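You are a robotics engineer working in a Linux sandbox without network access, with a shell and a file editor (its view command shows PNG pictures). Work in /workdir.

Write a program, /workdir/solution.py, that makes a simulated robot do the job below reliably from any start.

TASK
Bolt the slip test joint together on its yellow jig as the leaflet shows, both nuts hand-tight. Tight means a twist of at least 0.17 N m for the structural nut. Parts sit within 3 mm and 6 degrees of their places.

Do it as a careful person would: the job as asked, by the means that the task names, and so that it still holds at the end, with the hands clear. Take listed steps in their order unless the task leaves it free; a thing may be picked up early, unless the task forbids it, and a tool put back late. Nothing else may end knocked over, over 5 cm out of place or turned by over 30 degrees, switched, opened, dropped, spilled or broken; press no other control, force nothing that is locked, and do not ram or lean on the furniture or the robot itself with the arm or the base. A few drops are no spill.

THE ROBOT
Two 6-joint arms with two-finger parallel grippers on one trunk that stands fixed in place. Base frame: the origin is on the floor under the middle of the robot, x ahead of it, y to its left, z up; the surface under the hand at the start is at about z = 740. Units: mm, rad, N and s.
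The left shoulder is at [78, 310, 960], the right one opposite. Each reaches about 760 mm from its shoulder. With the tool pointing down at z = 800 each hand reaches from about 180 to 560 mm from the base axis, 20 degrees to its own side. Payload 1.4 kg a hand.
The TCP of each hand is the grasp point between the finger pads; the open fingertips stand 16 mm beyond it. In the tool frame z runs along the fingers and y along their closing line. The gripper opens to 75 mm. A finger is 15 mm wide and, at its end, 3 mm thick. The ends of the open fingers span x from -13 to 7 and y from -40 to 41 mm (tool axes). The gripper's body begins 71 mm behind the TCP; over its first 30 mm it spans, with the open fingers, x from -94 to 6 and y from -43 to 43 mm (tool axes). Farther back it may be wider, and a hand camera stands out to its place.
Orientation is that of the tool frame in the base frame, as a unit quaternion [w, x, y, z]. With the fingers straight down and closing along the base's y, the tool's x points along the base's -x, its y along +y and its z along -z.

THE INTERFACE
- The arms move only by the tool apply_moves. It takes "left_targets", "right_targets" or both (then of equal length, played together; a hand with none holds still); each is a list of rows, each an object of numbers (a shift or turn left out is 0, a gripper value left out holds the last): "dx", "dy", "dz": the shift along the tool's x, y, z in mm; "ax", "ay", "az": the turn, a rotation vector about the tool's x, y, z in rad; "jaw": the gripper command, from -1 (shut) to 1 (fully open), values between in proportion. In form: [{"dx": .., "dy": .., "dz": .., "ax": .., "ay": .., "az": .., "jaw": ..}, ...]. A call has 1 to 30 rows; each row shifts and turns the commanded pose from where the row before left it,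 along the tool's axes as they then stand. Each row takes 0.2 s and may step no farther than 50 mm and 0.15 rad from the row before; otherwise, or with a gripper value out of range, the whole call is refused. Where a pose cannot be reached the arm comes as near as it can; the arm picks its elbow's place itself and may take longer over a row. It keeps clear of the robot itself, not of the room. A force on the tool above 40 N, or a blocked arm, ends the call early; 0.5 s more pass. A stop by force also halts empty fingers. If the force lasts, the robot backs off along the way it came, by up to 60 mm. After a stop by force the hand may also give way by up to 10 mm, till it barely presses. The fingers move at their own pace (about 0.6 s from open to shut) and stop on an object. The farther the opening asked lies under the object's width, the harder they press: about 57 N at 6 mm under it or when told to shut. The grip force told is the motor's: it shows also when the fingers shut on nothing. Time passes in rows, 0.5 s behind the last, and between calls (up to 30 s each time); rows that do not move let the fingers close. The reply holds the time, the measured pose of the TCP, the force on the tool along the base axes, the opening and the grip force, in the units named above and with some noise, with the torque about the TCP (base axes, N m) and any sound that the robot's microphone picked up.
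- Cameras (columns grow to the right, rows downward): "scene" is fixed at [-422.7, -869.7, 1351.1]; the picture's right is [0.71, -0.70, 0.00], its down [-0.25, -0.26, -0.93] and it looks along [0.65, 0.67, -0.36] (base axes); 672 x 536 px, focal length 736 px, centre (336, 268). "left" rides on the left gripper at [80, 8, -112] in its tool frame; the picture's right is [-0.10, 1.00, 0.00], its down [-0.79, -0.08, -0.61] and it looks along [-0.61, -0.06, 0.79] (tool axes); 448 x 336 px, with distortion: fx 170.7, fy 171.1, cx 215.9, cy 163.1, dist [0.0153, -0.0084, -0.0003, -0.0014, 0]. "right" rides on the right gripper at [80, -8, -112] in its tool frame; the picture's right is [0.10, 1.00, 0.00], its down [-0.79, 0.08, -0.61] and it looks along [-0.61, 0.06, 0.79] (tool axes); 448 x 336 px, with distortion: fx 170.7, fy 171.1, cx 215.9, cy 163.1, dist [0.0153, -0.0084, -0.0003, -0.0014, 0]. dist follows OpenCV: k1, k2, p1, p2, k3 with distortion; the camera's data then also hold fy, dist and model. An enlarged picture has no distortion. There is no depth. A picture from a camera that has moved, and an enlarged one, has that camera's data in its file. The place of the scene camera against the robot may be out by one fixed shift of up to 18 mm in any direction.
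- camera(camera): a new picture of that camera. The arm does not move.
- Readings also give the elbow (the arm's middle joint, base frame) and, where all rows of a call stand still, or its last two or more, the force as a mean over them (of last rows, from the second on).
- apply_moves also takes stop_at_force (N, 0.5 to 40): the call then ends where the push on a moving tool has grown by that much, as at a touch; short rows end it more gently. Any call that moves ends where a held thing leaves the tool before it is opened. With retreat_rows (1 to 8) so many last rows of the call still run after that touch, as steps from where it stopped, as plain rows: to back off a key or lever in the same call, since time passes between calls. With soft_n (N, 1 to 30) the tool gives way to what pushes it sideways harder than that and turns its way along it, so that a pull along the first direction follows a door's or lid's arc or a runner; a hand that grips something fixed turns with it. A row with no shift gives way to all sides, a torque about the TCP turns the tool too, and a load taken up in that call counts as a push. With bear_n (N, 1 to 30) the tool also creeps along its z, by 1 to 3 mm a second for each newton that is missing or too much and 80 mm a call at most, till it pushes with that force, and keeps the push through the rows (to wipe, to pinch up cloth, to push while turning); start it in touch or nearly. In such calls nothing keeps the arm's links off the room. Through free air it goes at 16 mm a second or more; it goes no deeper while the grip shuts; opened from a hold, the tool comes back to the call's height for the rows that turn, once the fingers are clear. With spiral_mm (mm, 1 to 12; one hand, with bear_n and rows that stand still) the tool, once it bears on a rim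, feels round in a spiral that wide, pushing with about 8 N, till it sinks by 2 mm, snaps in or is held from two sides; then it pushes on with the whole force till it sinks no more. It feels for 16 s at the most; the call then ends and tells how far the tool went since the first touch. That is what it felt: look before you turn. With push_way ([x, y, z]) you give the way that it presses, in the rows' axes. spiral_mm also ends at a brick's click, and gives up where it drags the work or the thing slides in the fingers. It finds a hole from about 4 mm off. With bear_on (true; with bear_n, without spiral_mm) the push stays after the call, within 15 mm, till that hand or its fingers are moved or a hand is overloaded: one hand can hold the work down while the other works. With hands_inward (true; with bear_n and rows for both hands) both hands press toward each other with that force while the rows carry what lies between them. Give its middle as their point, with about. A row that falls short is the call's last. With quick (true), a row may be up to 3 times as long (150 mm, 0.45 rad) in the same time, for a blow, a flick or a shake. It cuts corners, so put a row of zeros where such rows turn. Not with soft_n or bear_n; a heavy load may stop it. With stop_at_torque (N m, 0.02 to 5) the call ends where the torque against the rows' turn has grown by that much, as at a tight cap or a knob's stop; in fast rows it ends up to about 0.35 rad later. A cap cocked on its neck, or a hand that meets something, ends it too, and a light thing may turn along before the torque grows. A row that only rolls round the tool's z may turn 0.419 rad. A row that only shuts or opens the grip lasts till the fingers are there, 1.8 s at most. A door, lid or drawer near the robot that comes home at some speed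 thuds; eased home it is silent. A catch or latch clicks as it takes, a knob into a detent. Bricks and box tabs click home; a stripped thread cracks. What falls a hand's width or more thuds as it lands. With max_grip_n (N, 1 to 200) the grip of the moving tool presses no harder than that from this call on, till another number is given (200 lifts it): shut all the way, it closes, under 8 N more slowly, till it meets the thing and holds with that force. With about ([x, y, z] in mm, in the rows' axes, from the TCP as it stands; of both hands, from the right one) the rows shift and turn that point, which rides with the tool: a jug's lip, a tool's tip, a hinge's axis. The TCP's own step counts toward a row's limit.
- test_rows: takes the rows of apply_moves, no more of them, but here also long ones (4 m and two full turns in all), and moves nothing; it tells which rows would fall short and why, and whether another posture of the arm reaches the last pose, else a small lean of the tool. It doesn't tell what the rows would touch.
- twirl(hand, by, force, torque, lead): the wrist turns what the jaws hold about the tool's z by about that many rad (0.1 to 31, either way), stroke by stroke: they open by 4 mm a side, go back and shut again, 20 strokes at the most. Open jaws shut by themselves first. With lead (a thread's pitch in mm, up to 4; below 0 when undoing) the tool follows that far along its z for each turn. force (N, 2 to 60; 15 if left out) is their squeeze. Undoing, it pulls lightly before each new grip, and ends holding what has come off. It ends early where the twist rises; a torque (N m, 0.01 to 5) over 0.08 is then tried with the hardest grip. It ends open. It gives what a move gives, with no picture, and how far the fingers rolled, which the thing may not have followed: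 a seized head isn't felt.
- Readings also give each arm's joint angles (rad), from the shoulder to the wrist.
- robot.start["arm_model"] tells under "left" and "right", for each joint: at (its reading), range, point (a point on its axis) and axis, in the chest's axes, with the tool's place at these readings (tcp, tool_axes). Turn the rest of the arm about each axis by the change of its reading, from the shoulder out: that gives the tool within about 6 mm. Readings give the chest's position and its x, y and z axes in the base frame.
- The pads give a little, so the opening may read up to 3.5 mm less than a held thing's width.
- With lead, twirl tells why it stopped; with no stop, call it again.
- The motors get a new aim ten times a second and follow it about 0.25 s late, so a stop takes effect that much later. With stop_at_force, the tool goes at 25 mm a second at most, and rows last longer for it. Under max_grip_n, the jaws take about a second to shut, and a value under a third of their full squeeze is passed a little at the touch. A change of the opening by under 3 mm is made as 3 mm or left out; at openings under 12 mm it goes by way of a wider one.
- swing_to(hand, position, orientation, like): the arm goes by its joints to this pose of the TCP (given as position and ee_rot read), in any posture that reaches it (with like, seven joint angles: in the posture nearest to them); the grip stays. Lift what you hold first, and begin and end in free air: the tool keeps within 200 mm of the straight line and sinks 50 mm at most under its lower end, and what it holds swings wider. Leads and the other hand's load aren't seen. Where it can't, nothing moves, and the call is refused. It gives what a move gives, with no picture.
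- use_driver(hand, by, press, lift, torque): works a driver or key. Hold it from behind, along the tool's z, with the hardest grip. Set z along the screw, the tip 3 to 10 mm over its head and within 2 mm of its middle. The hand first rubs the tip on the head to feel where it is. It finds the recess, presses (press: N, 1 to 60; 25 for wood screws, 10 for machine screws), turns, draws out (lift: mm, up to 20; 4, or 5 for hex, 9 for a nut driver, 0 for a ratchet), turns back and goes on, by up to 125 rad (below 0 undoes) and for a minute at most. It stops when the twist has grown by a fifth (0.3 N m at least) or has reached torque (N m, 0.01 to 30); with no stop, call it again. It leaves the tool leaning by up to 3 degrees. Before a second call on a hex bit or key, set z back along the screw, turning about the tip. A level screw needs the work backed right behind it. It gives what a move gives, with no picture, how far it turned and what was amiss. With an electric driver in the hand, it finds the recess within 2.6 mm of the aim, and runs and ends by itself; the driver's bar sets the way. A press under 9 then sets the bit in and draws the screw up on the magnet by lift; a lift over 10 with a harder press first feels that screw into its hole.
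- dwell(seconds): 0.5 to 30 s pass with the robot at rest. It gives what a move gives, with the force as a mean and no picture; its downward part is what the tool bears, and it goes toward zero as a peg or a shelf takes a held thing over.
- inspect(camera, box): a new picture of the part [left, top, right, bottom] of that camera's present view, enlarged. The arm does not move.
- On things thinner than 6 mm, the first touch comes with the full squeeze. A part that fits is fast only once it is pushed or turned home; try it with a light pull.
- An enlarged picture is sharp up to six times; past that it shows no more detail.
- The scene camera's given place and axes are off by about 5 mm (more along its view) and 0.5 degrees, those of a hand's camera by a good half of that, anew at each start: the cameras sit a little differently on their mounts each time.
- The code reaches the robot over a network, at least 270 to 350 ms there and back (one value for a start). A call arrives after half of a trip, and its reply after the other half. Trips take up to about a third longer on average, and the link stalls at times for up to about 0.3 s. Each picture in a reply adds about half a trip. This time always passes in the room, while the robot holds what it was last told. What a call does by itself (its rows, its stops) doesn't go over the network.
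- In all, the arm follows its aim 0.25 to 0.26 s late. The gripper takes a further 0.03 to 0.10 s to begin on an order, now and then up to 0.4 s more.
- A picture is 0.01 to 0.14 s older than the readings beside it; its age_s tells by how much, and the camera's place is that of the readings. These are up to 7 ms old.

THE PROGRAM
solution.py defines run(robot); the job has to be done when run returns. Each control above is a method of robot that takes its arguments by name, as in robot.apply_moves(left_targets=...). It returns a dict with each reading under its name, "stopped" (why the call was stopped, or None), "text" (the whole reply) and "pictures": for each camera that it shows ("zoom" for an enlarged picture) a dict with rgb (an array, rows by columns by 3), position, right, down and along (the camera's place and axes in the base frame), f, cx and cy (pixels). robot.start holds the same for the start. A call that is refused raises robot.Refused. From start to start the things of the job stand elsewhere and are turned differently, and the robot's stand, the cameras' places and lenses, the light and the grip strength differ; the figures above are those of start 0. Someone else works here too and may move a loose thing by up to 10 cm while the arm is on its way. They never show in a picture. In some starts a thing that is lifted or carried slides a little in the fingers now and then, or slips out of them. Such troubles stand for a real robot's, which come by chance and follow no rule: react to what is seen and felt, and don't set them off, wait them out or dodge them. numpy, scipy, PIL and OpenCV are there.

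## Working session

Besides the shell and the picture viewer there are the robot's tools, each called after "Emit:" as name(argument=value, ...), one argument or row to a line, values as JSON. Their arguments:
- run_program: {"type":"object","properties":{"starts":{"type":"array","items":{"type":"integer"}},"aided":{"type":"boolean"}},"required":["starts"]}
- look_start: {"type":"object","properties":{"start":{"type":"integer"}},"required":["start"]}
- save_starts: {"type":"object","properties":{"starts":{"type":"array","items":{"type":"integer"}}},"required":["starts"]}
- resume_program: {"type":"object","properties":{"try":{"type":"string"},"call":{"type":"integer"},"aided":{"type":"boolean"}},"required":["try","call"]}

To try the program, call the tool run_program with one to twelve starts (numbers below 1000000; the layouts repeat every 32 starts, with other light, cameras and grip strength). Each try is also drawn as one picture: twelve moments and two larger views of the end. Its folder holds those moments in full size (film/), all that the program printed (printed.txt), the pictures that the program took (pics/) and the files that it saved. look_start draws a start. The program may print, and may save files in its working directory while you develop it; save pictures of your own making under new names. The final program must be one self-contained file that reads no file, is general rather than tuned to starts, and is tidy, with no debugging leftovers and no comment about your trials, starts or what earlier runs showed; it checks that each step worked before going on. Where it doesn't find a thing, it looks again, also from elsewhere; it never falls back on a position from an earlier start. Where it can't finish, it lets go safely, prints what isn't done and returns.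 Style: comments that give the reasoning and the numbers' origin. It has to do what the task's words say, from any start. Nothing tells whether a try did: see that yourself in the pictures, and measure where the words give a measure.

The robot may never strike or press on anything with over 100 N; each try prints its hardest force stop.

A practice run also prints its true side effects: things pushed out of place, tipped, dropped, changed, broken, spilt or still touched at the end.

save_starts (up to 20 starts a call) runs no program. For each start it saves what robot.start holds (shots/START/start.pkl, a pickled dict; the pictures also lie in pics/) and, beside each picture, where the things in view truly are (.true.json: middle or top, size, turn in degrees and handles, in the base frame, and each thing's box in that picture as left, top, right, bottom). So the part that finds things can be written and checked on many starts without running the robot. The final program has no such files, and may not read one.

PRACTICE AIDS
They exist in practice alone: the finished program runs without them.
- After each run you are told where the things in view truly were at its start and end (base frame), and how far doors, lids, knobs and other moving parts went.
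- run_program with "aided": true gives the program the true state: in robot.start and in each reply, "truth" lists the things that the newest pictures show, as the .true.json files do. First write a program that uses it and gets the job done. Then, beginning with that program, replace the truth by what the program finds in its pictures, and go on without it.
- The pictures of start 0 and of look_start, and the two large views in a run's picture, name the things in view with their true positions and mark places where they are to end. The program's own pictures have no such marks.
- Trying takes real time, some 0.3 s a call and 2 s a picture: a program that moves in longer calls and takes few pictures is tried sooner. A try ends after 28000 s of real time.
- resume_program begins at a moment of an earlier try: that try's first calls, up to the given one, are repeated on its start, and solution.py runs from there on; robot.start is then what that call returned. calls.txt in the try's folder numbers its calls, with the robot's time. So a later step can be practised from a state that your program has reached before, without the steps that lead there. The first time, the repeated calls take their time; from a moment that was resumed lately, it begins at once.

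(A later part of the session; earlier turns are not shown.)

```bash
cd /workdir; ls; wc -l src/*.py
```

```text
__pycache__
build.py
cal.py
dev.py
ed.py
err.pkl
ev.sh
fing.pkl
lib0.py
m2.sh
meas.py
mock.py
mont.py
off.py
pics
rec.py
runs
shots
solution.py
src
src_v1
src_v2
src_v3
src_v4
src_v5
start0
t1.py
t10.py
t11.py
t12.py
t2.py
t20.py
t21.py
t22.py
t23.py
t24.py
t25.py
t26.py
t27.py
t28.py
t29.py
t3.py
t30.py
t31.py
t32.py
t33.py
t34.py
t35.py
t36.py
t37.py
t4.py
t40.py
t41.py
t42.py
t43.py
t44.py
t45.py
t46.py
t5.py
t50.py
t51.py
t52.py
t53.py
t6.py
t60.py
t61.py
t62.py
t63.py
t64.py
t65.py
t7.py
t70.py
t71.py
t8.py
t9.py
tail_drop.py
tail_res.py
tail_survey.py
truth.py
v
x_survey.py
   250 src/a_geom.py
   129 src/b_parts.py
   243 src/c_vision.py
    94 src/d_kin.py
    77 src/e_belief.py
   263 src/f_arm.py
   312 src/g_scene.py
   253 src/h_plan.py
   310 src/i_work.py
   369 src/j_job.py
  2300 total
```

```bash
cd /workdir; cat src/a_geom.py src/b_parts.py
```

```text
from contextlib import suppress
from functools import cache
from itertools import cycle, product

import cv2
import numpy as np
from scipy.linalg import block_diag
from scipy.spatial import ConvexHull
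from scipy.spatial.transform import Rotation, Slerp

# ---------------------------------------------------------------------------
# Rigid motions. A pose is a 4 x 4 matrix, lengths are mm, angles rad.
# ---------------------------------------------------------------------------

DEG = np.pi / 180
UP = np.array([0.0, 0.0, 1.0])


def unit(v):
    v = np.asarray(v, float)
    return v / np.maximum(np.linalg.norm(v, axis=-1, keepdims=True), 1e-9)


def rotation(vector):
    return Rotation.from_rotvec(vector).as_matrix()


def rotvec(matrix):
    return Rotation.from_matrix(matrix[:3, :3]).as_rotvec()


def pose(place=(0, 0, 0), turn=None):
    """The pose at a place; the turn is a matrix, or an angle about the vertical."""
    T = np.eye(4)
    T[:3, 3] = place
    if turn is not None:
        T[:3, :3] = turn if np.ndim(turn) else rotation(UP * turn)
    return T


def inverse(T):
    return pose(-T[:3, :3].T @ T[:3, 3], T[:3, :3].T)


def apply(T, points):
    return np.asarray(points, float) @ T[:3, :3].T + T[:3, 3]


def shifted(T, shift):
    return pose(T[:3, 3] + shift, T[:3, :3])


def twist(step, pivot):
    """The motion that turns by step[3:] about the pivot and then shifts by step[:3]."""
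    R = rotation(step[3:])
    return pose(pivot + step[:3] - R @ pivot, R)


def untwist(T, pivot):
    return np.r_[apply(T, pivot) - pivot, rotvec(T)]


def yaw_of(T):
    return np.arctan2(T[1, 0] - T[0, 1], T[0, 0] + T[1, 1])


def lean_of(T):
    return np.arccos(np.clip(T[2, 2], -1, 1))


def wrap(angle, period=2 * np.pi):
    return (angle + period / 2) % period - period / 2


def spread(*sigmas):
    """A covariance from three shifts (mm) and three turns (degrees)."""
    return np.diag((np.array(sigmas, float) * [1, 1, 1, DEG, DEG, DEG]) ** 2 + 1e-12)


# ---------------------------------------------------------------------------
# Shapes: edges to look for in pictures, and convex solids that hide them.
# ---------------------------------------------------------------------------

def rectangle(length, width, x=0.0, y=0.0):
    return np.array([(1, 1), (-1, 1), (-1, -1), (1, -1)]) * [length / 2, width / 2] + [x, y]


def polygon(sides, across_flats, x=0.0, y=0.0):
    """A regular polygon with a corner on the x axis."""
    angle = np.arange(sides) * 2 * np.pi / sides
    radius = across_flats / 2 / np.cos(np.pi / sides)
    return np.c_[np.cos(angle), np.sin(angle)] * radius + [x, y]


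def upright(outline, low, high):
    return np.vstack([np.c_[outline, np.full(len(outline), z)] for z in (low, high)])


def faces_of(corners):
    """The planes (n, d) of a convex body: n . p + d < 0 inside."""
    return np.unique(ConvexHull(corners).equations.round(6), axis=0)


class Shape:
    """Edge samples and solids in a thing's own frame.

    An edge sample is a row of: point, tangent, the normals of the two faces that meet
    there, the radius of its rounding, and its length. A rod's flank has no faces; its
    first normal is zero and its second one holds +1 or -1 for the side.
    """

    def __init__(self, step=1.0):
        self.step = step
        self.edges = np.zeros((0, 14))
        self.solids = []
        self.bores = None  # the rims of its holes, as a shape of their own

    def add_edges(self, points, tangent, first, second, rounding, length):
        columns = [np.broadcast_to(v, points.shape) for v in (points, tangent, first, second)]
        columns.append(np.broadcast_to([rounding, length], (len(points), 2)))
        self.edges = np.vstack([self.edges, np.hstack(columns)])

    def line(self, a, b, first, second, rounding=0.0):
        a, b = np.array(a, float), np.array(b, float)
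        length = np.linalg.norm(b - a)
        count = max(1, int(length / self.step))
        points = a + np.outer((np.arange(count) + 0.5) / count, b - a)
        if np.any(first):
            first, second = unit(first), unit(second)
            points -= rounding * (first + second) / (1 + first @ second)
        self.add_edges(points, unit(b - a), first, second, rounding, length / count)

    def circle(self, x, y, z, diameter, first, second):
        """A level circle; the two faces' normals are given as (outward, upward)."""
        count = int(np.pi * diameter / self.step)
        angle = np.arange(count) * 2 * np.pi / count
        out = np.c_[np.cos(angle), np.sin(angle), 0 * angle]
        normals = [unit(out * n[0] + UP * n[1]) for n in (first, second)]
        self.add_edges(out * diameter / 2 + [x, y, z], np.cross(UP, out), *normals, 0.0,
                       np.pi * diameter / count)

    def rim(self, outline, z, first, second, rounding=0.0):
        """A level polygon; the normals as for a circle."""
        for a, b in zip(outline, np.roll(outline, -1, 0)):
            out = unit([b[1] - a[1], a[0] - b[0], 0])
            self.line([*a, z], [*b, z], out * first[0] + UP * first[1],
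                      out * second[0] + UP * second[1], rounding)

    def posts(self, outline, low, high, rounding=0.0, sign=1):
        """The upright edges of a prism, or with sign -1 of a hole."""
        sides = np.roll(outline, -1, 0) - outline
        out = sign * unit(np.c_[sides[:, 1], -sides[:, 0], 0 * sides[:, 0]])
        for i, corner in enumerate(outline):
            self.line([*corner, low], [*corner, high], out[i - 1], out[i], rounding)

    def solid(self, corners, holes=(), skin=0.25):
        """A body that hides what is behind it. It is shrunk so as not to hide its own edges."""
        thinner = np.array([0, 0, 0, skin])
        self.solids.append((np.array(corners, float), faces_of(corners) + thinner,
                            [faces_of(hole) - thinner for hole in holes]))

    def prism(self, outline, low, high, rounding=0.0, holes=()):
        self.rim(outline, high, (1, 0), (0, 1), rounding)
        self.rim(outline, low, (1, 0), (0, -1), rounding)
        self.posts(outline, low + rounding, high - rounding, rounding)
        self.solid(upright(outline, low, high), holes, 0.25 + 0.5 * rounding)

    def ridge(self, points, faces, rounding):
        """A chain of edges; faces gives for each of them a third point on either face."""
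        for a, b, (c, d) in zip(points, points[1:], faces):
            normals = [np.cross(b - a, own - a) for own in (c, d)]
            normals = [-n * np.sign(n @ (other - a)) for n, other in zip(normals, (d, c))]
            self.line(a, b, *normals, rounding)

    def flanks(self, x, y, diameter, low, high):
        for side in (1, -1):
            self.line([x, y, low], [x, y, high], np.zeros(3), np.full(3, side), diameter / 2)

    def rod(self, x, y, diameter, low, high, holes=()):
        self.circle(x, y, high, diameter, (1, 0), (0, 1))
        self.circle(x, y, low, diameter, (1, 0), (0, -1))
        self.flanks(x, y, diameter, low, high)
        self.solid(upright(polygon(16, diameter * 0.98, x, y), low, high), holes)

    def bore(self, x, y, diameter, low, high):
        """Adds a hole's rims, and returns the hole for the solid that has it."""
        self.bores = self.bores or Shape(self.step)
        for shape in (self, self.bores):
            shape.circle(x, y, high, diameter, (-1, 0), (0, 1))
            shape.circle(x, y, low, diameter, (-1, 0), (0, -1))
        return upright(polygon(16, diameter, x, y), low - 1, high + 1)

    def outline(self, eye):
        """The indices and points of the edge samples that face an eye."""
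        P, T, A, B = (self.edges[:, i:i + 3] for i in (0, 3, 6, 9))
        rounding = self.edges[:, 12:13]
        sight = eye - P
        # A face that is seen edge on doesn't count, or all its edges would fit one line in the picture.
        first, second = (A * sight).sum(1) > 1, (B * sight).sum(1) > 1
        flank = ~A.any(1)
        across = np.cross(T, sight)
        distance = np.linalg.norm(across, axis=1, keepdims=True) + 1e-9
        across /= distance
        side = np.where(flank, B[:, 0], np.sign((across * (A + B)).sum(1)))[:, None]
        # A rounded edge shows where the line of sight grazes it, or else at its middle.
        sine = np.minimum(rounding / distance, 0.9)
        grazing = side * across * np.sqrt(1 - sine ** 2) + np.cross(across, T) * sine
        crease = (first & second & ~flank)[:, None]
        points = P + rounding * np.where(crease, unit(A + B), grazing)
        index = np.flatnonzero(first | second | flank)
        return index, points[index]

    def contains(self, points, depth=0.0):
        """Which of the points lie at least so deep in this shape."""
        inside = np.zeros(len(points), bool)
        for _, faces, holes in self.solids:
            here = (points @ faces[:, :3].T + faces[:, 3]).max(1) < -depth
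            for hole in holes:
                here &= (points @ hole[:, :3].T + hole[:, 3]).max(1) > depth
            inside |= here
        return inside

    def hides(self, eye, points):
        """Which of the points lie behind or in this shape, seen from the eye."""
        rays = points - eye
        lengths = np.linalg.norm(rays, axis=1)
        hidden = np.zeros(len(points), bool)
        for corners, faces, holes in self.solids:
            middle = corners.mean(0)
            radius = np.linalg.norm(corners - middle, axis=1).max() + 4
            along = np.clip(rays @ (middle - eye) / lengths, 0, lengths)
            near = np.linalg.norm(eye + rays * (along / lengths)[:, None] - middle, axis=1) < radius
            near = np.flatnonzero(near & ~hidden)
            if len(near):
                enter, leave = pierce(faces, eye, rays[near])
                hit = enter < leave
                for hole in holes:
                    first, last = pierce(hole, eye, rays[near])
                    hit &= (first > enter) | (last < leave)
                hidden[near] = hit
        return hidden


def pierce(faces, eye, rays):
    """The stretch of each ray, from 0 to 1, that runs inside a convex body."""
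    slope = rays @ faces[:, :3].T
    slope[np.abs(slope) < 1e-9] = 1e-9
    meet = -(faces[:, :3] @ eye + faces[:, 3]) / slope
    return (np.maximum(np.where(slope < 0, meet, -np.inf).max(1), 0),
            np.minimum(np.where(slope > 0, meet, np.inf).min(1), 1))

# ---------------------------------------------------------------------------
# The parts. Sizes are those of the M16 set as measured in enlarged pictures.
# Each part's origin is the middle of its underside; long sides run along y.
# ---------------------------------------------------------------------------

PEDESTALS = [(x, y) for x in (-90, -20) for y in (70, 0)]


def jig_shape():
    shape = Shape()
    shape.prism(rectangle(100, 260), 2, 15, 1.2)
    for side in (1, -1):
        outer, mouth, seat = (polygon(6, size, 0, 30 * side) for size in (36.4, 28, 25.1))
        shape.prism(outer, 15, 23.2, holes=[upright(polygon(6, 26, 0, 30 * side), 14, 24)])
        shape.rim(mouth, 23.2, (-1, 0.8), (0, 1))
        shape.rim(seat, 21.4, (-1, 0), (-1, 0.8))
        shape.rim(seat, 15, (-1, 0), (0, -1))
        shape.prism(rectangle(67.2, 17, 0, 107 * side), 15, 35)
        for x in (29.6, -29.6):
            foot, ridge = rectangle(8, 17, x, 107 * side), rectangle(4, 17, x, 107 * side)
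            shape.posts(foot, 35, 40.5)
            shape.rim(ridge, 42.8, (1, 0.5), (0, 1))
            shape.solid(np.vstack([upright(foot, 35, 40.5), upright(ridge, 35, 42.8)]))
    return shape


def bolt_shape():
    shape = Shape(0.5)
    shape.prism(polygon(6, 24), 0, 10, 1.1)
    shape.flanks(0, 0, 15.9, 10, 53.3)
    shape.circle(0, 0, 10, 15.9, (1, 0), (0, -1))
    shape.circle(0, 0, 53.3, 15.9, (1, 0), (1, 1))
    shape.circle(0, 0, 55.3, 12.7, (1, 1), (0, 1))
    shape.solid(np.vstack([upright(polygon(16, 15.6), 10, 53.3), upright(polygon(16, 12.5), 10, 55.3)]))
    return shape


def washer_shape():
    shape = Shape(0.5)
    shape.rod(0, 0, 30, 0, 4, [shape.bore(0, 0, 16.7, 0, 4)])
    return shape


def nut_shape():
    shape = Shape(0.5)
    shape.prism(polygon(6, 24), 0, 13, 0.7, [shape.bore(0, 0, 16.8, 0, 13)])
    return shape


def plate_shape(length, thickness, holes):
    shape = Shape(0.7)
    shape.prism(rectangle(50, length), 0, thickness, 0, [shape.bore(0, y, 18.5, 0, thickness) for y in holes])
    return shape


def rack_shape():
    shape = Shape(1.5)
    shape.prism(rectangle(300, 170), 0, 7.8, 1)
    for y in (36, -36):
        shape.solid(upright(rectangle(279, 10, 0, y), 7.8, 18))
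    return shape


def tray_shape():
    shape = Shape(1.0)
    shape.prism(rectangle(220, 190), 0, 7.8, 1)
    for x, y in PEDESTALS:
        shape.rod(x, y, 22.7, 7.8, 18)
    return shape


# Cross-sections of a finger in tool axes, from its tip up: z, the x of its front and back edge, and
# how far its inner and outer face lie beyond half the opening. The tips meet first.
FINGER = np.array([(16, 6.5, -7.5, 0, 3), (-11, 6.5, -33, 1.6, 7.7), (-42, 6.5, -62, 3.5, 20.5),
                   (-71, 6.5, -105, 5, 26)])


def finger_rings(opening, side):
    return np.array([[(x, side * (opening / 2 + y), z)
                      for x, y in ((front, inner), (front, outer), (back, outer), (back, inner))]
                     for z, front, back, inner, outer in FINGER])


def fingers_shape(opening):
    shape = Shape(0.5)
    for side in (1, -1):
        rings = finger_rings(opening, side)
        for k in range(4):
            shape.ridge(rings[:3, k], [(ring[k - 1], ring[k - 3]) for ring in rings[:2]], 0.75)
            shape.ridge(rings[0, [k - 1, k]], [(rings[1, k], rings[0, k - 3])], 0.75)
        for low, high in zip(rings, rings[1:]):
            shape.solid(np.vstack([low, high]), skin=0.6)
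    return shape


def fingers_cover(opening):
    """The fingers as something that only hides; swollen, lest their edges pass for a part's."""
    shape = Shape()
    for side in (1, -1):
        rings = finger_rings(opening, side)
        for low, high in zip(rings, rings[1:]):
            shape.solid(np.vstack([low, high]), skin=-0.5)
    shape.solid(upright(rectangle(100, 86, -44), -101, -71))
    return shape


def tub_shape():
    """A laundry tub by its foot and inner rim, with room over its middle for what is heaped in it."""
    shape = Shape(2.0)
    shape.rim(rectangle(280, 200), 0, (1, 0), (0, -1))
    shape.rim(rectangle(284, 202), 81, (1, 0), (0, 1))
    shape.solid(upright(rectangle(290, 210), 0, 81), skin=12.0)
    shape.solid(upright(rectangle(240, 140), 0, 150), skin=30.0)
    return shape


def leaflet_shape():
    """A card that leans away from the robot; its origin is the middle of its foot."""
    shape = Shape(2.0)
    up, left = np.array([np.sin(26 * DEG), 0, np.cos(26 * DEG)]), np.array([0, 210.0, 0])
    face = np.cross(up, unit(left))
    shape.line(-left, left, face, -up)
    for side in (left, -left):
        shape.line(side, side + 280 * up, face, side)
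    for low in range(0, 280, 20):
        shape.solid([side + mark * up - depth * face
                     for side in (left, -left) for mark in (low, low + 20) for depth in (0, 3)])
    return shape
```

```bash
cd /workdir; cat src/d_kin.py src/e_belief.py src/f_arm.py
```

```text
# ---------------------------------------------------------------------------
# Kinematics in closed form. All functions here also take stacks of poses.
# ---------------------------------------------------------------------------

# Link sizes, from the points and axes of robot.start["arm_model"].
SHOULDER, UPPER_ARM, FOREARM, WRIST = 20.0, 264.0, 252.2, 73.9
STRAIGHT_ELBOW = 0.240
TCP_FROM_WRIST = np.array([44.0, 0.0, 166.4])
DOWN = np.diag([-1.0, 1.0, -1.0])


def about(axis, angle):
    angle = np.asarray(angle, float)
    return rotation(angle.reshape(-1, 1) * np.eye(3)[axis]).reshape(angle.shape + (3, 3))


def poses(places, turns):
    T = np.zeros(np.broadcast_shapes(np.shape(places)[:-1], turns.shape[:-2]) + (4, 4))
    T[..., :3, :3], T[..., :3, 3], T[..., 3, 3] = turns, places, 1
    return T


def hand_turn(heading, tilt):
    """Fingers that close level and point toward a heading, tilted up from straight down.

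    With a positive tilt the camera is below the hand, with a negative one above it.
    """
    return about(2, heading) @ about(1, -np.asarray(tilt, float)) @ DOWN


def tilt_of(tools):
    return np.arctan2(-tools[..., 2, 0], -tools[..., 2, 2])


class Chain:
    def __init__(self, start, side):
        model = start["arm_model"][side]
        self.base = np.array(start["chest position"]) + [*model["point"][0][:2], model["point"][1][2]]
        # The model lists a third joint that this arm lacks. The right arm counts some joints
        # the other way round, but their ranges are symmetric where it matters.
        self.limits = np.delete(np.array(model["range"], float), 2, 0)

    def forward(self, q):
        """The tool's pose, and for each joint a point on its axis and that axis."""
        q = np.moveaxis(np.asarray(q, float), -1, 0)
        plane = about(2, -q[0])
        out, side, up = (plane[..., k] for k in range(3))
        pitch = q[1] + q[2] + q[3]
        points = [self.base + 0 * out, self.base + SHOULDER * out]
        for length, angle in ((UPPER_ARM, q[1]), (FOREARM, q[1] + q[2] - STRAIGHT_ELBOW), (WRIST, pitch)):
            points.append(points[-1] + length * (np.sin(angle)[..., None] * out + np.cos(angle)[..., None] * up))
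        wrist = plane @ about(1, pitch - np.pi)
        R = wrist @ about(0, q[4] - np.pi / 2) @ about(2, q[5]) @ DOWN
        axes = [-up, side, side, side, wrist[..., 0], -R[..., 2]]
        return poses(points[-1] + R @ TCP_FROM_WRIST, R), np.stack(points + points[-1:], -2), np.stack(axes, -2)

    def joints(self, T, offsets=0.0):
        """The joint angles of a tool pose, and their least margin (rad).

        A nearly straight arm is unsteady, so spare reach counts by its square, with 42 mm as 1 rad.
        The wrist has to keep 190 mm from the trunk's middle; 100 mm more count as 1 rad.
        """
        R = T[..., :3, :3]
        x, y, z = np.moveaxis(T[..., :3, 3] - R @ TCP_FROM_WRIST - self.base, -1, 0)
        heading = np.arctan2(y, x)
        M = about(2, -heading) @ R @ DOWN
        pitch = np.arctan2(M[..., 0, 2], M[..., 2, 2]) + np.pi
        out, up = np.hypot(x, y) - SHOULDER - WRIST * np.sin(pitch), z - WRIST * np.cos(pitch)
        cosine = (out ** 2 + up ** 2 - UPPER_ARM ** 2 - FOREARM ** 2) / (2 * UPPER_ARM * FOREARM)
        bend = np.arccos(np.clip(cosine, -1, 1))
        lift = np.arctan2(out, up) - np.arctan2(FOREARM * np.sin(bend), UPPER_ARM + FOREARM * np.cos(bend))
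        q = np.stack([-heading, lift, bend + STRAIGHT_ELBOW, wrap(pitch - lift - bend - STRAIGHT_ELBOW),
                      np.pi / 2 - np.arcsin(np.clip(M[..., 1, 2], -1, 1)),
                      np.arctan2(M[..., 1, 0], M[..., 1, 1])], -1)
        margin = np.minimum(q - offsets - self.limits[:, 0], self.limits[:, 1] - q + offsets).min(-1)
        spare = np.maximum(UPPER_ARM + FOREARM - np.hypot(out, up), 0)
        ahead, aside = (self.base[k] + (out + SHOULDER) * part(heading) for k, part in enumerate((np.cos, np.sin)))
        clearance = np.hypot(ahead, np.maximum(np.abs(aside) - 60, 0)) - 190
        return q, np.min([margin, (spare / 42) ** 2, clearance / 100], 0)

    def jacobian(self, q):
        T, points, axes = self.forward(q)
        return np.c_[np.cross(axes, T[:3, 3] - points), axes].T

    def weight_torques(self, q, load=0.0):
        """N m on each joint from the links, taken as point masses of a light arm, and a load (kg)."""
        T, points, axes = self.forward(q)
        places = np.array([(points[1] + points[2]) / 2, (points[2] + points[3]) / 2, points[4],
                           apply(T, [-30, 0, -100]), T[:3, 3]])
        weights = 9.81e-3 * np.array([1.0, 1.0, 0.45, 0.8, load])
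        borne = np.arange(6)[:, None] <= [1, 2, 3, 5, 5]
        levers = ((places - points[:, None]) * (borne * weights)[..., None]).sum(1)
        return (np.cross(levers, -UP) * axes).sum(1)

# ---------------------------------------------------------------------------
# One Kalman filter holds the errors of both arms and the places of all things.
# A picture tells where a thing is against a camera, and so corrects both.
# ---------------------------------------------------------------------------

class Belief:
    def __init__(self):
        self.mean, self.covariance = np.zeros(0), np.zeros((0, 0))

    def add(self, covariance):
        """Takes in new unknowns, and returns their place in the state."""
        start = len(self.mean)
        self.mean = np.r_[self.mean, np.zeros(len(covariance))]
        self.covariance = block_diag(self.covariance, covariance)
        return slice(start, len(self.mean))

    def fade(self, block, keep, fresh):
        """Keeps a share of what is known of some unknowns, and adds a fresh doubt."""
        self.mean[block] *= keep
        self.covariance[block] *= keep
        self.covariance[:, block] *= keep
        self.covariance[block, block] += fresh

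    def learn(self, H, prior, step, posterior):
        """Takes in that H @ state, of which prior was the covariance, has turned out step off."""
        gain = np.linalg.solve(prior, H @ self.covariance).T
        self.mean += gain @ step
        self.covariance -= gain @ (prior - posterior) @ gain.T


def lever(offset):
    """Restates a twist about a pivot that lies at an offset from its own."""
    return np.block([[np.eye(3), np.cross(np.eye(3), offset).T], [np.zeros((3, 3)), np.eye(3)]])


class Thing:
    """A part or fixture. A part that is fitted on the jig goes along with that."""

    def __init__(self, belief):
        self.belief = belief
        self.block = belief.add(np.eye(6))
        self.kind = self.origin = self.base = None
        self.failed = []  # tool poses in which the fingers didn't get hold of it

    def put(self, T, doubt, base=None):
        self.base = base
        self.origin = inverse(base.pose) @ T if base else T
        self.belief.fade(self.block, 0, doubt)

    def loosen(self, doubt):
        self.belief.fade(self.block, 1, doubt)

    @property
    def pose(self):
        T = self.base.pose @ self.origin if self.base else self.origin
        return twist(self.belief.mean[self.block], T[:3, 3]) @ T

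    @property
    def body(self):
        return self.kind.shape, self.pose

    @property
    def corners(self):
        return apply(self.pose, self.kind.corners)

    @property
    def middle(self):
        return apply(self.pose, self.kind.middle)

    def sensitivity(self):
        """How the pose, as a twist about its origin, depends on the filter's state."""
        H = np.zeros((6, len(self.belief.mean)))
        H[:, self.block] = np.eye(6)
        if self.base:
            H[:, self.base.block] = lever(self.pose[:3, 3] - self.base.pose[:3, 3])
        return H

# ---------------------------------------------------------------------------
# An arm with its hand and camera. Callers give and get true poses; what the
# motors read, and what they are told so as to read that, stays in here.
# ---------------------------------------------------------------------------

FULLY_OPEN = 75.0
ROW_KEYS = ("dx", "dy", "dz", "ax", "ay", "az")
# The readings are off by some degrees but only some millimetres. That is taken as an offset of each
# joint (rad) that leaves the TCP right at a usual posture, a bending under weight (rad per N m), small
# shifts and turns of the arm and of the camera, and a loss of reach (mm) as the elbow straightens.
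OFFSETS = np.array([0.2, 0.2, 0.2, 1.8, 1.6, 2.4]) * DEG
BENDING = np.array([0.0, 0.03, 0.03, 0.8, 1.0, 0.6]) * DEG
MOUNTS = np.r_[1.5, 1.5, 1.5, np.full(6, 0.55 * DEG)]
SHORTFALL, SHORTFALL_BENDS = np.array([8.0, 4.0]), np.array([0.3, 0.8])
BACKLASH = np.array([0.1, 0.01, 0.01, 0.01, 0.05, 0.02]) * DEG  # by which each link trails its motor
# What that leaves is a smooth function of the posture, taken as a sum of random waves,
# and a little play that holds only near the present posture.
WAVES = np.random.default_rng(1).normal(size=(50, 6)) / 0.8
RIPPLE = np.array([1.3, 1.3, 1.3, 0.12 * DEG, 0.12 * DEG, 0.12 * DEG])
PLAY = spread(0.75, 0.75, 0.6, 0.14, 0.14, 0.14)
LONGEST_LEAD = np.array([12, 12, 12, 0.06, 0.06, 0.06])
# How a held part may have moved since the last look: hardly, a little, or far. The pads fix it along their
# closing line, but it may shift and swing between them (tool axes), and slide down (mm) under its weight.
SLIPS = ((spread(0.5, 0.3, 0.5, 0.7, 1.2, 0.7), 0.3), (spread(2, 0.7, 2, 1.5, 4, 1.5), 3),
         (spread(3, 1, 3, 3, 12, 3), 12))


class Halted(Exception):
    """A move ended early: by force or twist, or as the load slipped out."""


class OutOfReach(Halted):
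    """The arm came only as near as it could."""


def straight(start, goal):
    """Poses along a straight line with an even turn."""
    turn = rotvec(goal[:3, :3] @ start[:3, :3].T)
    share = np.linspace(0, 1, 12)[:, None]
    return poses(start[:3, 3] + share * (goal[:3, 3] - start[:3, 3]), rotation(share * turn) @ start[:3, :3])


def turned(T, angle, axis):
    """Poses turned about the upright through a point."""
    return twist(np.r_[0, 0, 0, angle * UP], axis) @ T


def arc(start, goal, angle, axis):
    """Poses from one to another by way of a turn about the upright through a point."""
    line = straight(start, turned(goal, -angle, axis))
    return np.array([turned(T, share * angle, axis) for share, T in zip(np.linspace(0, 1, len(line)), line)])


def size_of(miss):
    """A twist in mm: its turn as at 30 mm from the TCP, and its height, which matters less, by a third."""
    return np.linalg.norm(miss * [1, 1, 1 / 3, 30, 30, 30])


class Arm:
    def __init__(self, robot, side, belief):
        self.robot, self.side, self.belief = robot, side, belief
        self.chain = Chain(robot.start, side)
        self.posture, self.slack = np.zeros(6), np.zeros(6)
        self.note(robot.start)
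        self.aim = self.read
        self.lead = np.zeros(6)  # how far the aim must lead the reading, against sag and friction
        self.wide = View(robot.start["pictures"][side])
        self.stated_mount = self.mount = inverse(self.read) @ self.wide.camera
        self.mount_doubt = spread(3, 3, 4, 0.01, 0.01, 0.01)
        usual = self.chain.joints(pose([400, np.sign(self.chain.base[1]) * 200, 800], DOWN))[0]
        self.usual_shift = self.chain.jacobian(usual) * np.repeat([1, 0], 3)[:, None]
        self.errors = belief.add(np.diag(np.r_[OFFSETS, BENDING, MOUNTS, SHORTFALL, np.tile(RIPPLE, 2 * len(WAVES))] ** 2))
        self.play, self.play_posture = belief.add(PLAY), self.posture
        # The kind of part in the fingers, its pose in the tool frame, and its width between them.
        self.held = self.in_hand = self.width = None

    def note(self, reply):
        w, x, y, z = reply[self.side + "_ee_rot"]
        self.note_pose(pose(reply[self.side + "_position"], Rotation.from_quat([x, y, z, w]).as_matrix()))
        self.opening = float(reply[self.side + "_gripper_width"])
        self.torque = np.array(reply[self.side + "_torque"], float)  #dbg
        self.force = np.array(reply[self.side + "_contact_force"], float)  #dbg

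    def note_pose(self, read):
        q = self.chain.joints(read)[0]
        self.read, self.posture, self.slack = read, q, self.slack_at(q)

    # -- from readings to true poses ------------------------------------------------------------

    def slack_at(self, q):
        return np.clip(self.slack + q - self.posture, -BACKLASH, BACKLASH)

    def nearness(self, q):
        apart = np.linalg.norm(q - self.play_posture)
        return np.exp(-(apart / 0.4) ** 2) * np.interp(apart, (0.003, 0.02), (1, 0.85))

    def sensitivity(self, read):
        """How the true tool pose, as a twist about the TCP, depends on the filter's state."""
        q = self.chain.joints(read)[0]
        J, points = self.chain.jacobian(q), self.chain.forward(q)[1]
        torques = self.chain.weight_torques(q, self.held.mass if self.held else 0.0)
        outward = np.r_[unit(points[3] - points[1]), 0, 0, 0]
        # The loss of reach is capped, so that each true pose has one reading.
        shortfall = np.exp(-max(q[2] - STRAIGHT_ELBOW, 0.38) / SHORTFALL_BENDS)
        waves = np.r_[np.cos(WAVES @ q), np.sin(WAVES @ q)] / np.sqrt(len(WAVES))
        H = np.zeros((6, len(self.belief.mean)))
        H[:, self.errors] = np.c_[J - self.usual_shift, J * torques, np.eye(6), np.eye(6, 3, -3) @ read[:3, :3],
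                                  np.outer(outward, shortfall), np.kron(waves, np.eye(6))]
        H[:, self.play] = self.nearness(q) * np.eye(6)
        return H

    def corrected(self, read):
        q = self.chain.joints(read)[0]
        error = self.sensitivity(read) @ self.belief.mean - self.chain.jacobian(q) @ self.slack_at(q)
        return twist(error, read[:3, 3]) @ read

    def as_read(self, T):
        read = T
        for _ in range(3):
            read = read @ inverse(self.corrected(read)) @ T
        return read

    @property
    def pose(self):
        return self.corrected(self.read)

    def margin(self, T):
        """The joints' margin (rad) at true poses."""
        offsets = self.belief.mean[self.errors][:6]
        return self.chain.joints(poses(T[..., :3, 3] + self.usual_shift[:3] @ offsets, T[..., :3, :3]), offsets)[1]

    @property
    def wanted(self):
        """The true pose that the arm is told to hold."""
        return self.corrected(twist(-self.lead, self.aim[:3, 3]) @ self.aim)

    # -- moving ---------------------------------------------------------------------------------

    def send(self, aims, opening=None, **options):
        """Plays one row for each aim."""
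        for first in range(0, len(aims), 30):
            chain = [self.aim] + list(aims[first:first + 30])
            steps = [inverse(a) @ b for a, b in zip(chain, chain[1:])]
            rows = [dict(zip(ROW_KEYS, map(float, [*step[:3, 3], *rotvec(step)]))) for step in steps]
            if opening is not None:
                rows[0]["jaw"] = float(np.clip(2 * opening / FULLY_OPEN - 1, -1, 1))
            reply = self.robot.apply_moves(**{self.side + "_targets": rows}, **options)
            self.note(reply)
            self.aim = chain[-1]
            reason = reply["stopped"] or next((key for key in reply if "out of reach" in key), None)
            if reason:
                dbg("  HALTED", reason, self.force, self.torque)  #dbg
                self.aim = self.read
                raise Halted(reason) if reply["stopped"] else OutOfReach(reason)

    def aim_for(self, T):
        read = self.as_read(T)
        return twist(self.lead, read[:3, 3]) @ read

    def follow(self, path, pace=1.0, opening=None, **options):
        """Goes along true poses. At full pace a row is 30 mm or 0.1 rad, less at both ends."""
        aims = np.array([self.aim] + [self.aim_for(T) for T in path[1:]])
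        turns = Rotation.from_matrix(aims[:, :3, :3])
        effort = np.hypot(np.linalg.norm(np.diff(aims[:, :3, 3], axis=0), axis=1) / 30,
                          (turns[1:] * turns[:-1].inv()).magnitude() / 0.1) / pace
        effort = np.r_[0, np.cumsum(effort + 1e-6)]
        count = int(np.ceil(effort[-1])) + (2 if effort[-1] > 2 else 0)
        strides = np.minimum(np.minimum(np.arange(count) + 1, count - np.arange(count)), 3)
        marks = np.minimum(np.cumsum(strides) / strides.sum(), 1) * effort[-1]
        places = np.column_stack([np.interp(marks, effort, aims[:, k, 3]) for k in range(3)])
        self.send(poses(places, Slerp(effort, turns)(marks).as_matrix()), opening, **options)

    def glide(self, *goals, pace=1.0, **options):
        """Goes straight from one true pose to the next."""
        ends = [self.wanted, *goals]
        self.follow(np.concatenate([ends[:1]] + [straight(a, b)[1:] for a, b in zip(ends, goals)]), pace, **options)

    def miss(self, goal):
        now = self.pose
        return untwist(goal @ inverse(now), now[:3, 3])

    def trim(self, gain=0.7):
        """Friction and sag leave the hand some millimetres off its aim; the next aims make up for that.

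        Each stop also scatters by most of a millimetre, so one alone isn't fully trusted.
        """
        trail = untwist(self.aim @ inverse(self.read), self.read[:3, 3])
        self.lead = np.clip(self.lead + gain * (trail - self.lead), -LONGEST_LEAD, LONGEST_LEAD)

    def set_opening(self, opening):
        self.send([self.aim], opening)

    def has_slipped(self):
        """Whether the fingers have closed on nothing. A hexagon may turn from its corners to its flats, 4 mm less."""
        return self.opening < self.width - 7.5

    # -- seeing ---------------------------------------------------------------------------------

    def bodies(self, tool):
        return [(fingers_cover(self.opening), tool)] + ([(self.held.shape, tool @ self.in_hand)] if self.held else [])

    def photo(self, box=None):
        if box is None:
            picture = self.robot.camera(camera=self.side)["pictures"][self.side]
        else:
            picture = self.robot.inspect(camera=self.side, box=[float(v) for v in box])["pictures"]["zoom"]
        view = View(picture)
        view.read = view.camera @ inverse(self.stated_mount)
        self.note_pose(view.read)
        keep = self.nearness(self.posture)
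        self.belief.fade(self.play, keep, (1 - keep ** 2) * PLAY)
        self.play_posture = self.posture
        return self.place(view)

    def place(self, view):
        """Puts a view's camera where it is now believed to have been."""
        view.tool = self.corrected(view.read)
        view.camera = view.tool @ self.mount
        return view

    def close_up(self, points, border=6):
        """An enlarged picture round some points, at most six times, in the proportions of the whole."""
        self.wide.camera = self.pose @ self.mount
        size = self.wide.size
        pixels = np.clip(self.wide.pixels(points)[0], 0, size)
        share = np.clip(((np.ptp(pixels, axis=0) + 2 * border) / size).max(), 1 / 6, 0.99)
        half = size * share / 2
        middle = np.clip((pixels.min(0) + pixels.max(0)) / 2, half + 0.5, size - half - 0.5)
        return self.photo([*(middle - half), *(middle + half)])

    def find_fingers(self):
        """The camera sits some millimetres off its stated place; the open fingers show by how much."""
        tips = np.vstack([finger_rings(self.opening, side)[:2, 0] for side in (1, -1)])
        view = self.close_up(apply(self.pose, tips), 12)
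        view.camera = self.mount
        result = fit([view], [(fingers_shape(self.opening), np.eye(4))], [], np.zeros(3), self.mount_doubt)
        if result.quality > 0.4:
            self.mount, self.mount_doubt = inverse(result.motion) @ self.mount, result.covariance
        return result.quality > 0.4

    def find_held(self, view, cover):
        """Fits the held part. A greater slip is believed only where it fits clearly better."""
        tool = self.place(view).tool
        T, pivot = tool @ self.in_hand, apply(tool, [0, 0, 10])
        turn = block_diag(tool[:3, :3], tool[:3, :3])
        spin = np.r_[0, 0, 0, T[:3, 2]] * (4 * DEG if self.held.alike == 6 else 0)
        cover = cover + [(fingers_cover(self.opening), tool)]
        # So near the camera blur hardly matters, but a nut's chamfers make it look smaller than it is.
        noise = self.held.range_doubt(view, T) * (1 if self.held is NUT else 0.1)
        needed = 0
        for (shift, slide), content in zip(SLIPS, (0.8, 0.55, 0)):
            doubt = turn @ shift @ turn.T + spread(0, 0, slide, 0, 0, 0) + np.outer(spin, spin)
            result = fit([view], [(self.held.shape, T)], cover, pivot, doubt + noise)
            better = result.quality > GOOD_FIT and result.count > 25 and result.evidence > needed
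            dbg("   held q", result.quality, "n", result.count, deg6(untwist(inverse(tool) @ result.motion @ tool, np.array([0, 0, 10.]))), "slide", slide, "*" * int(better))  #dbg
            if better:
                step = doubt @ np.linalg.solve(doubt + noise, untwist(result.motion, pivot))
                self.in_hand = inverse(tool) @ twist(step, pivot) @ T
                needed = result.evidence + 0.07 * result.count
            if needed and result.quality > content:
                break
        return needed > 0
```

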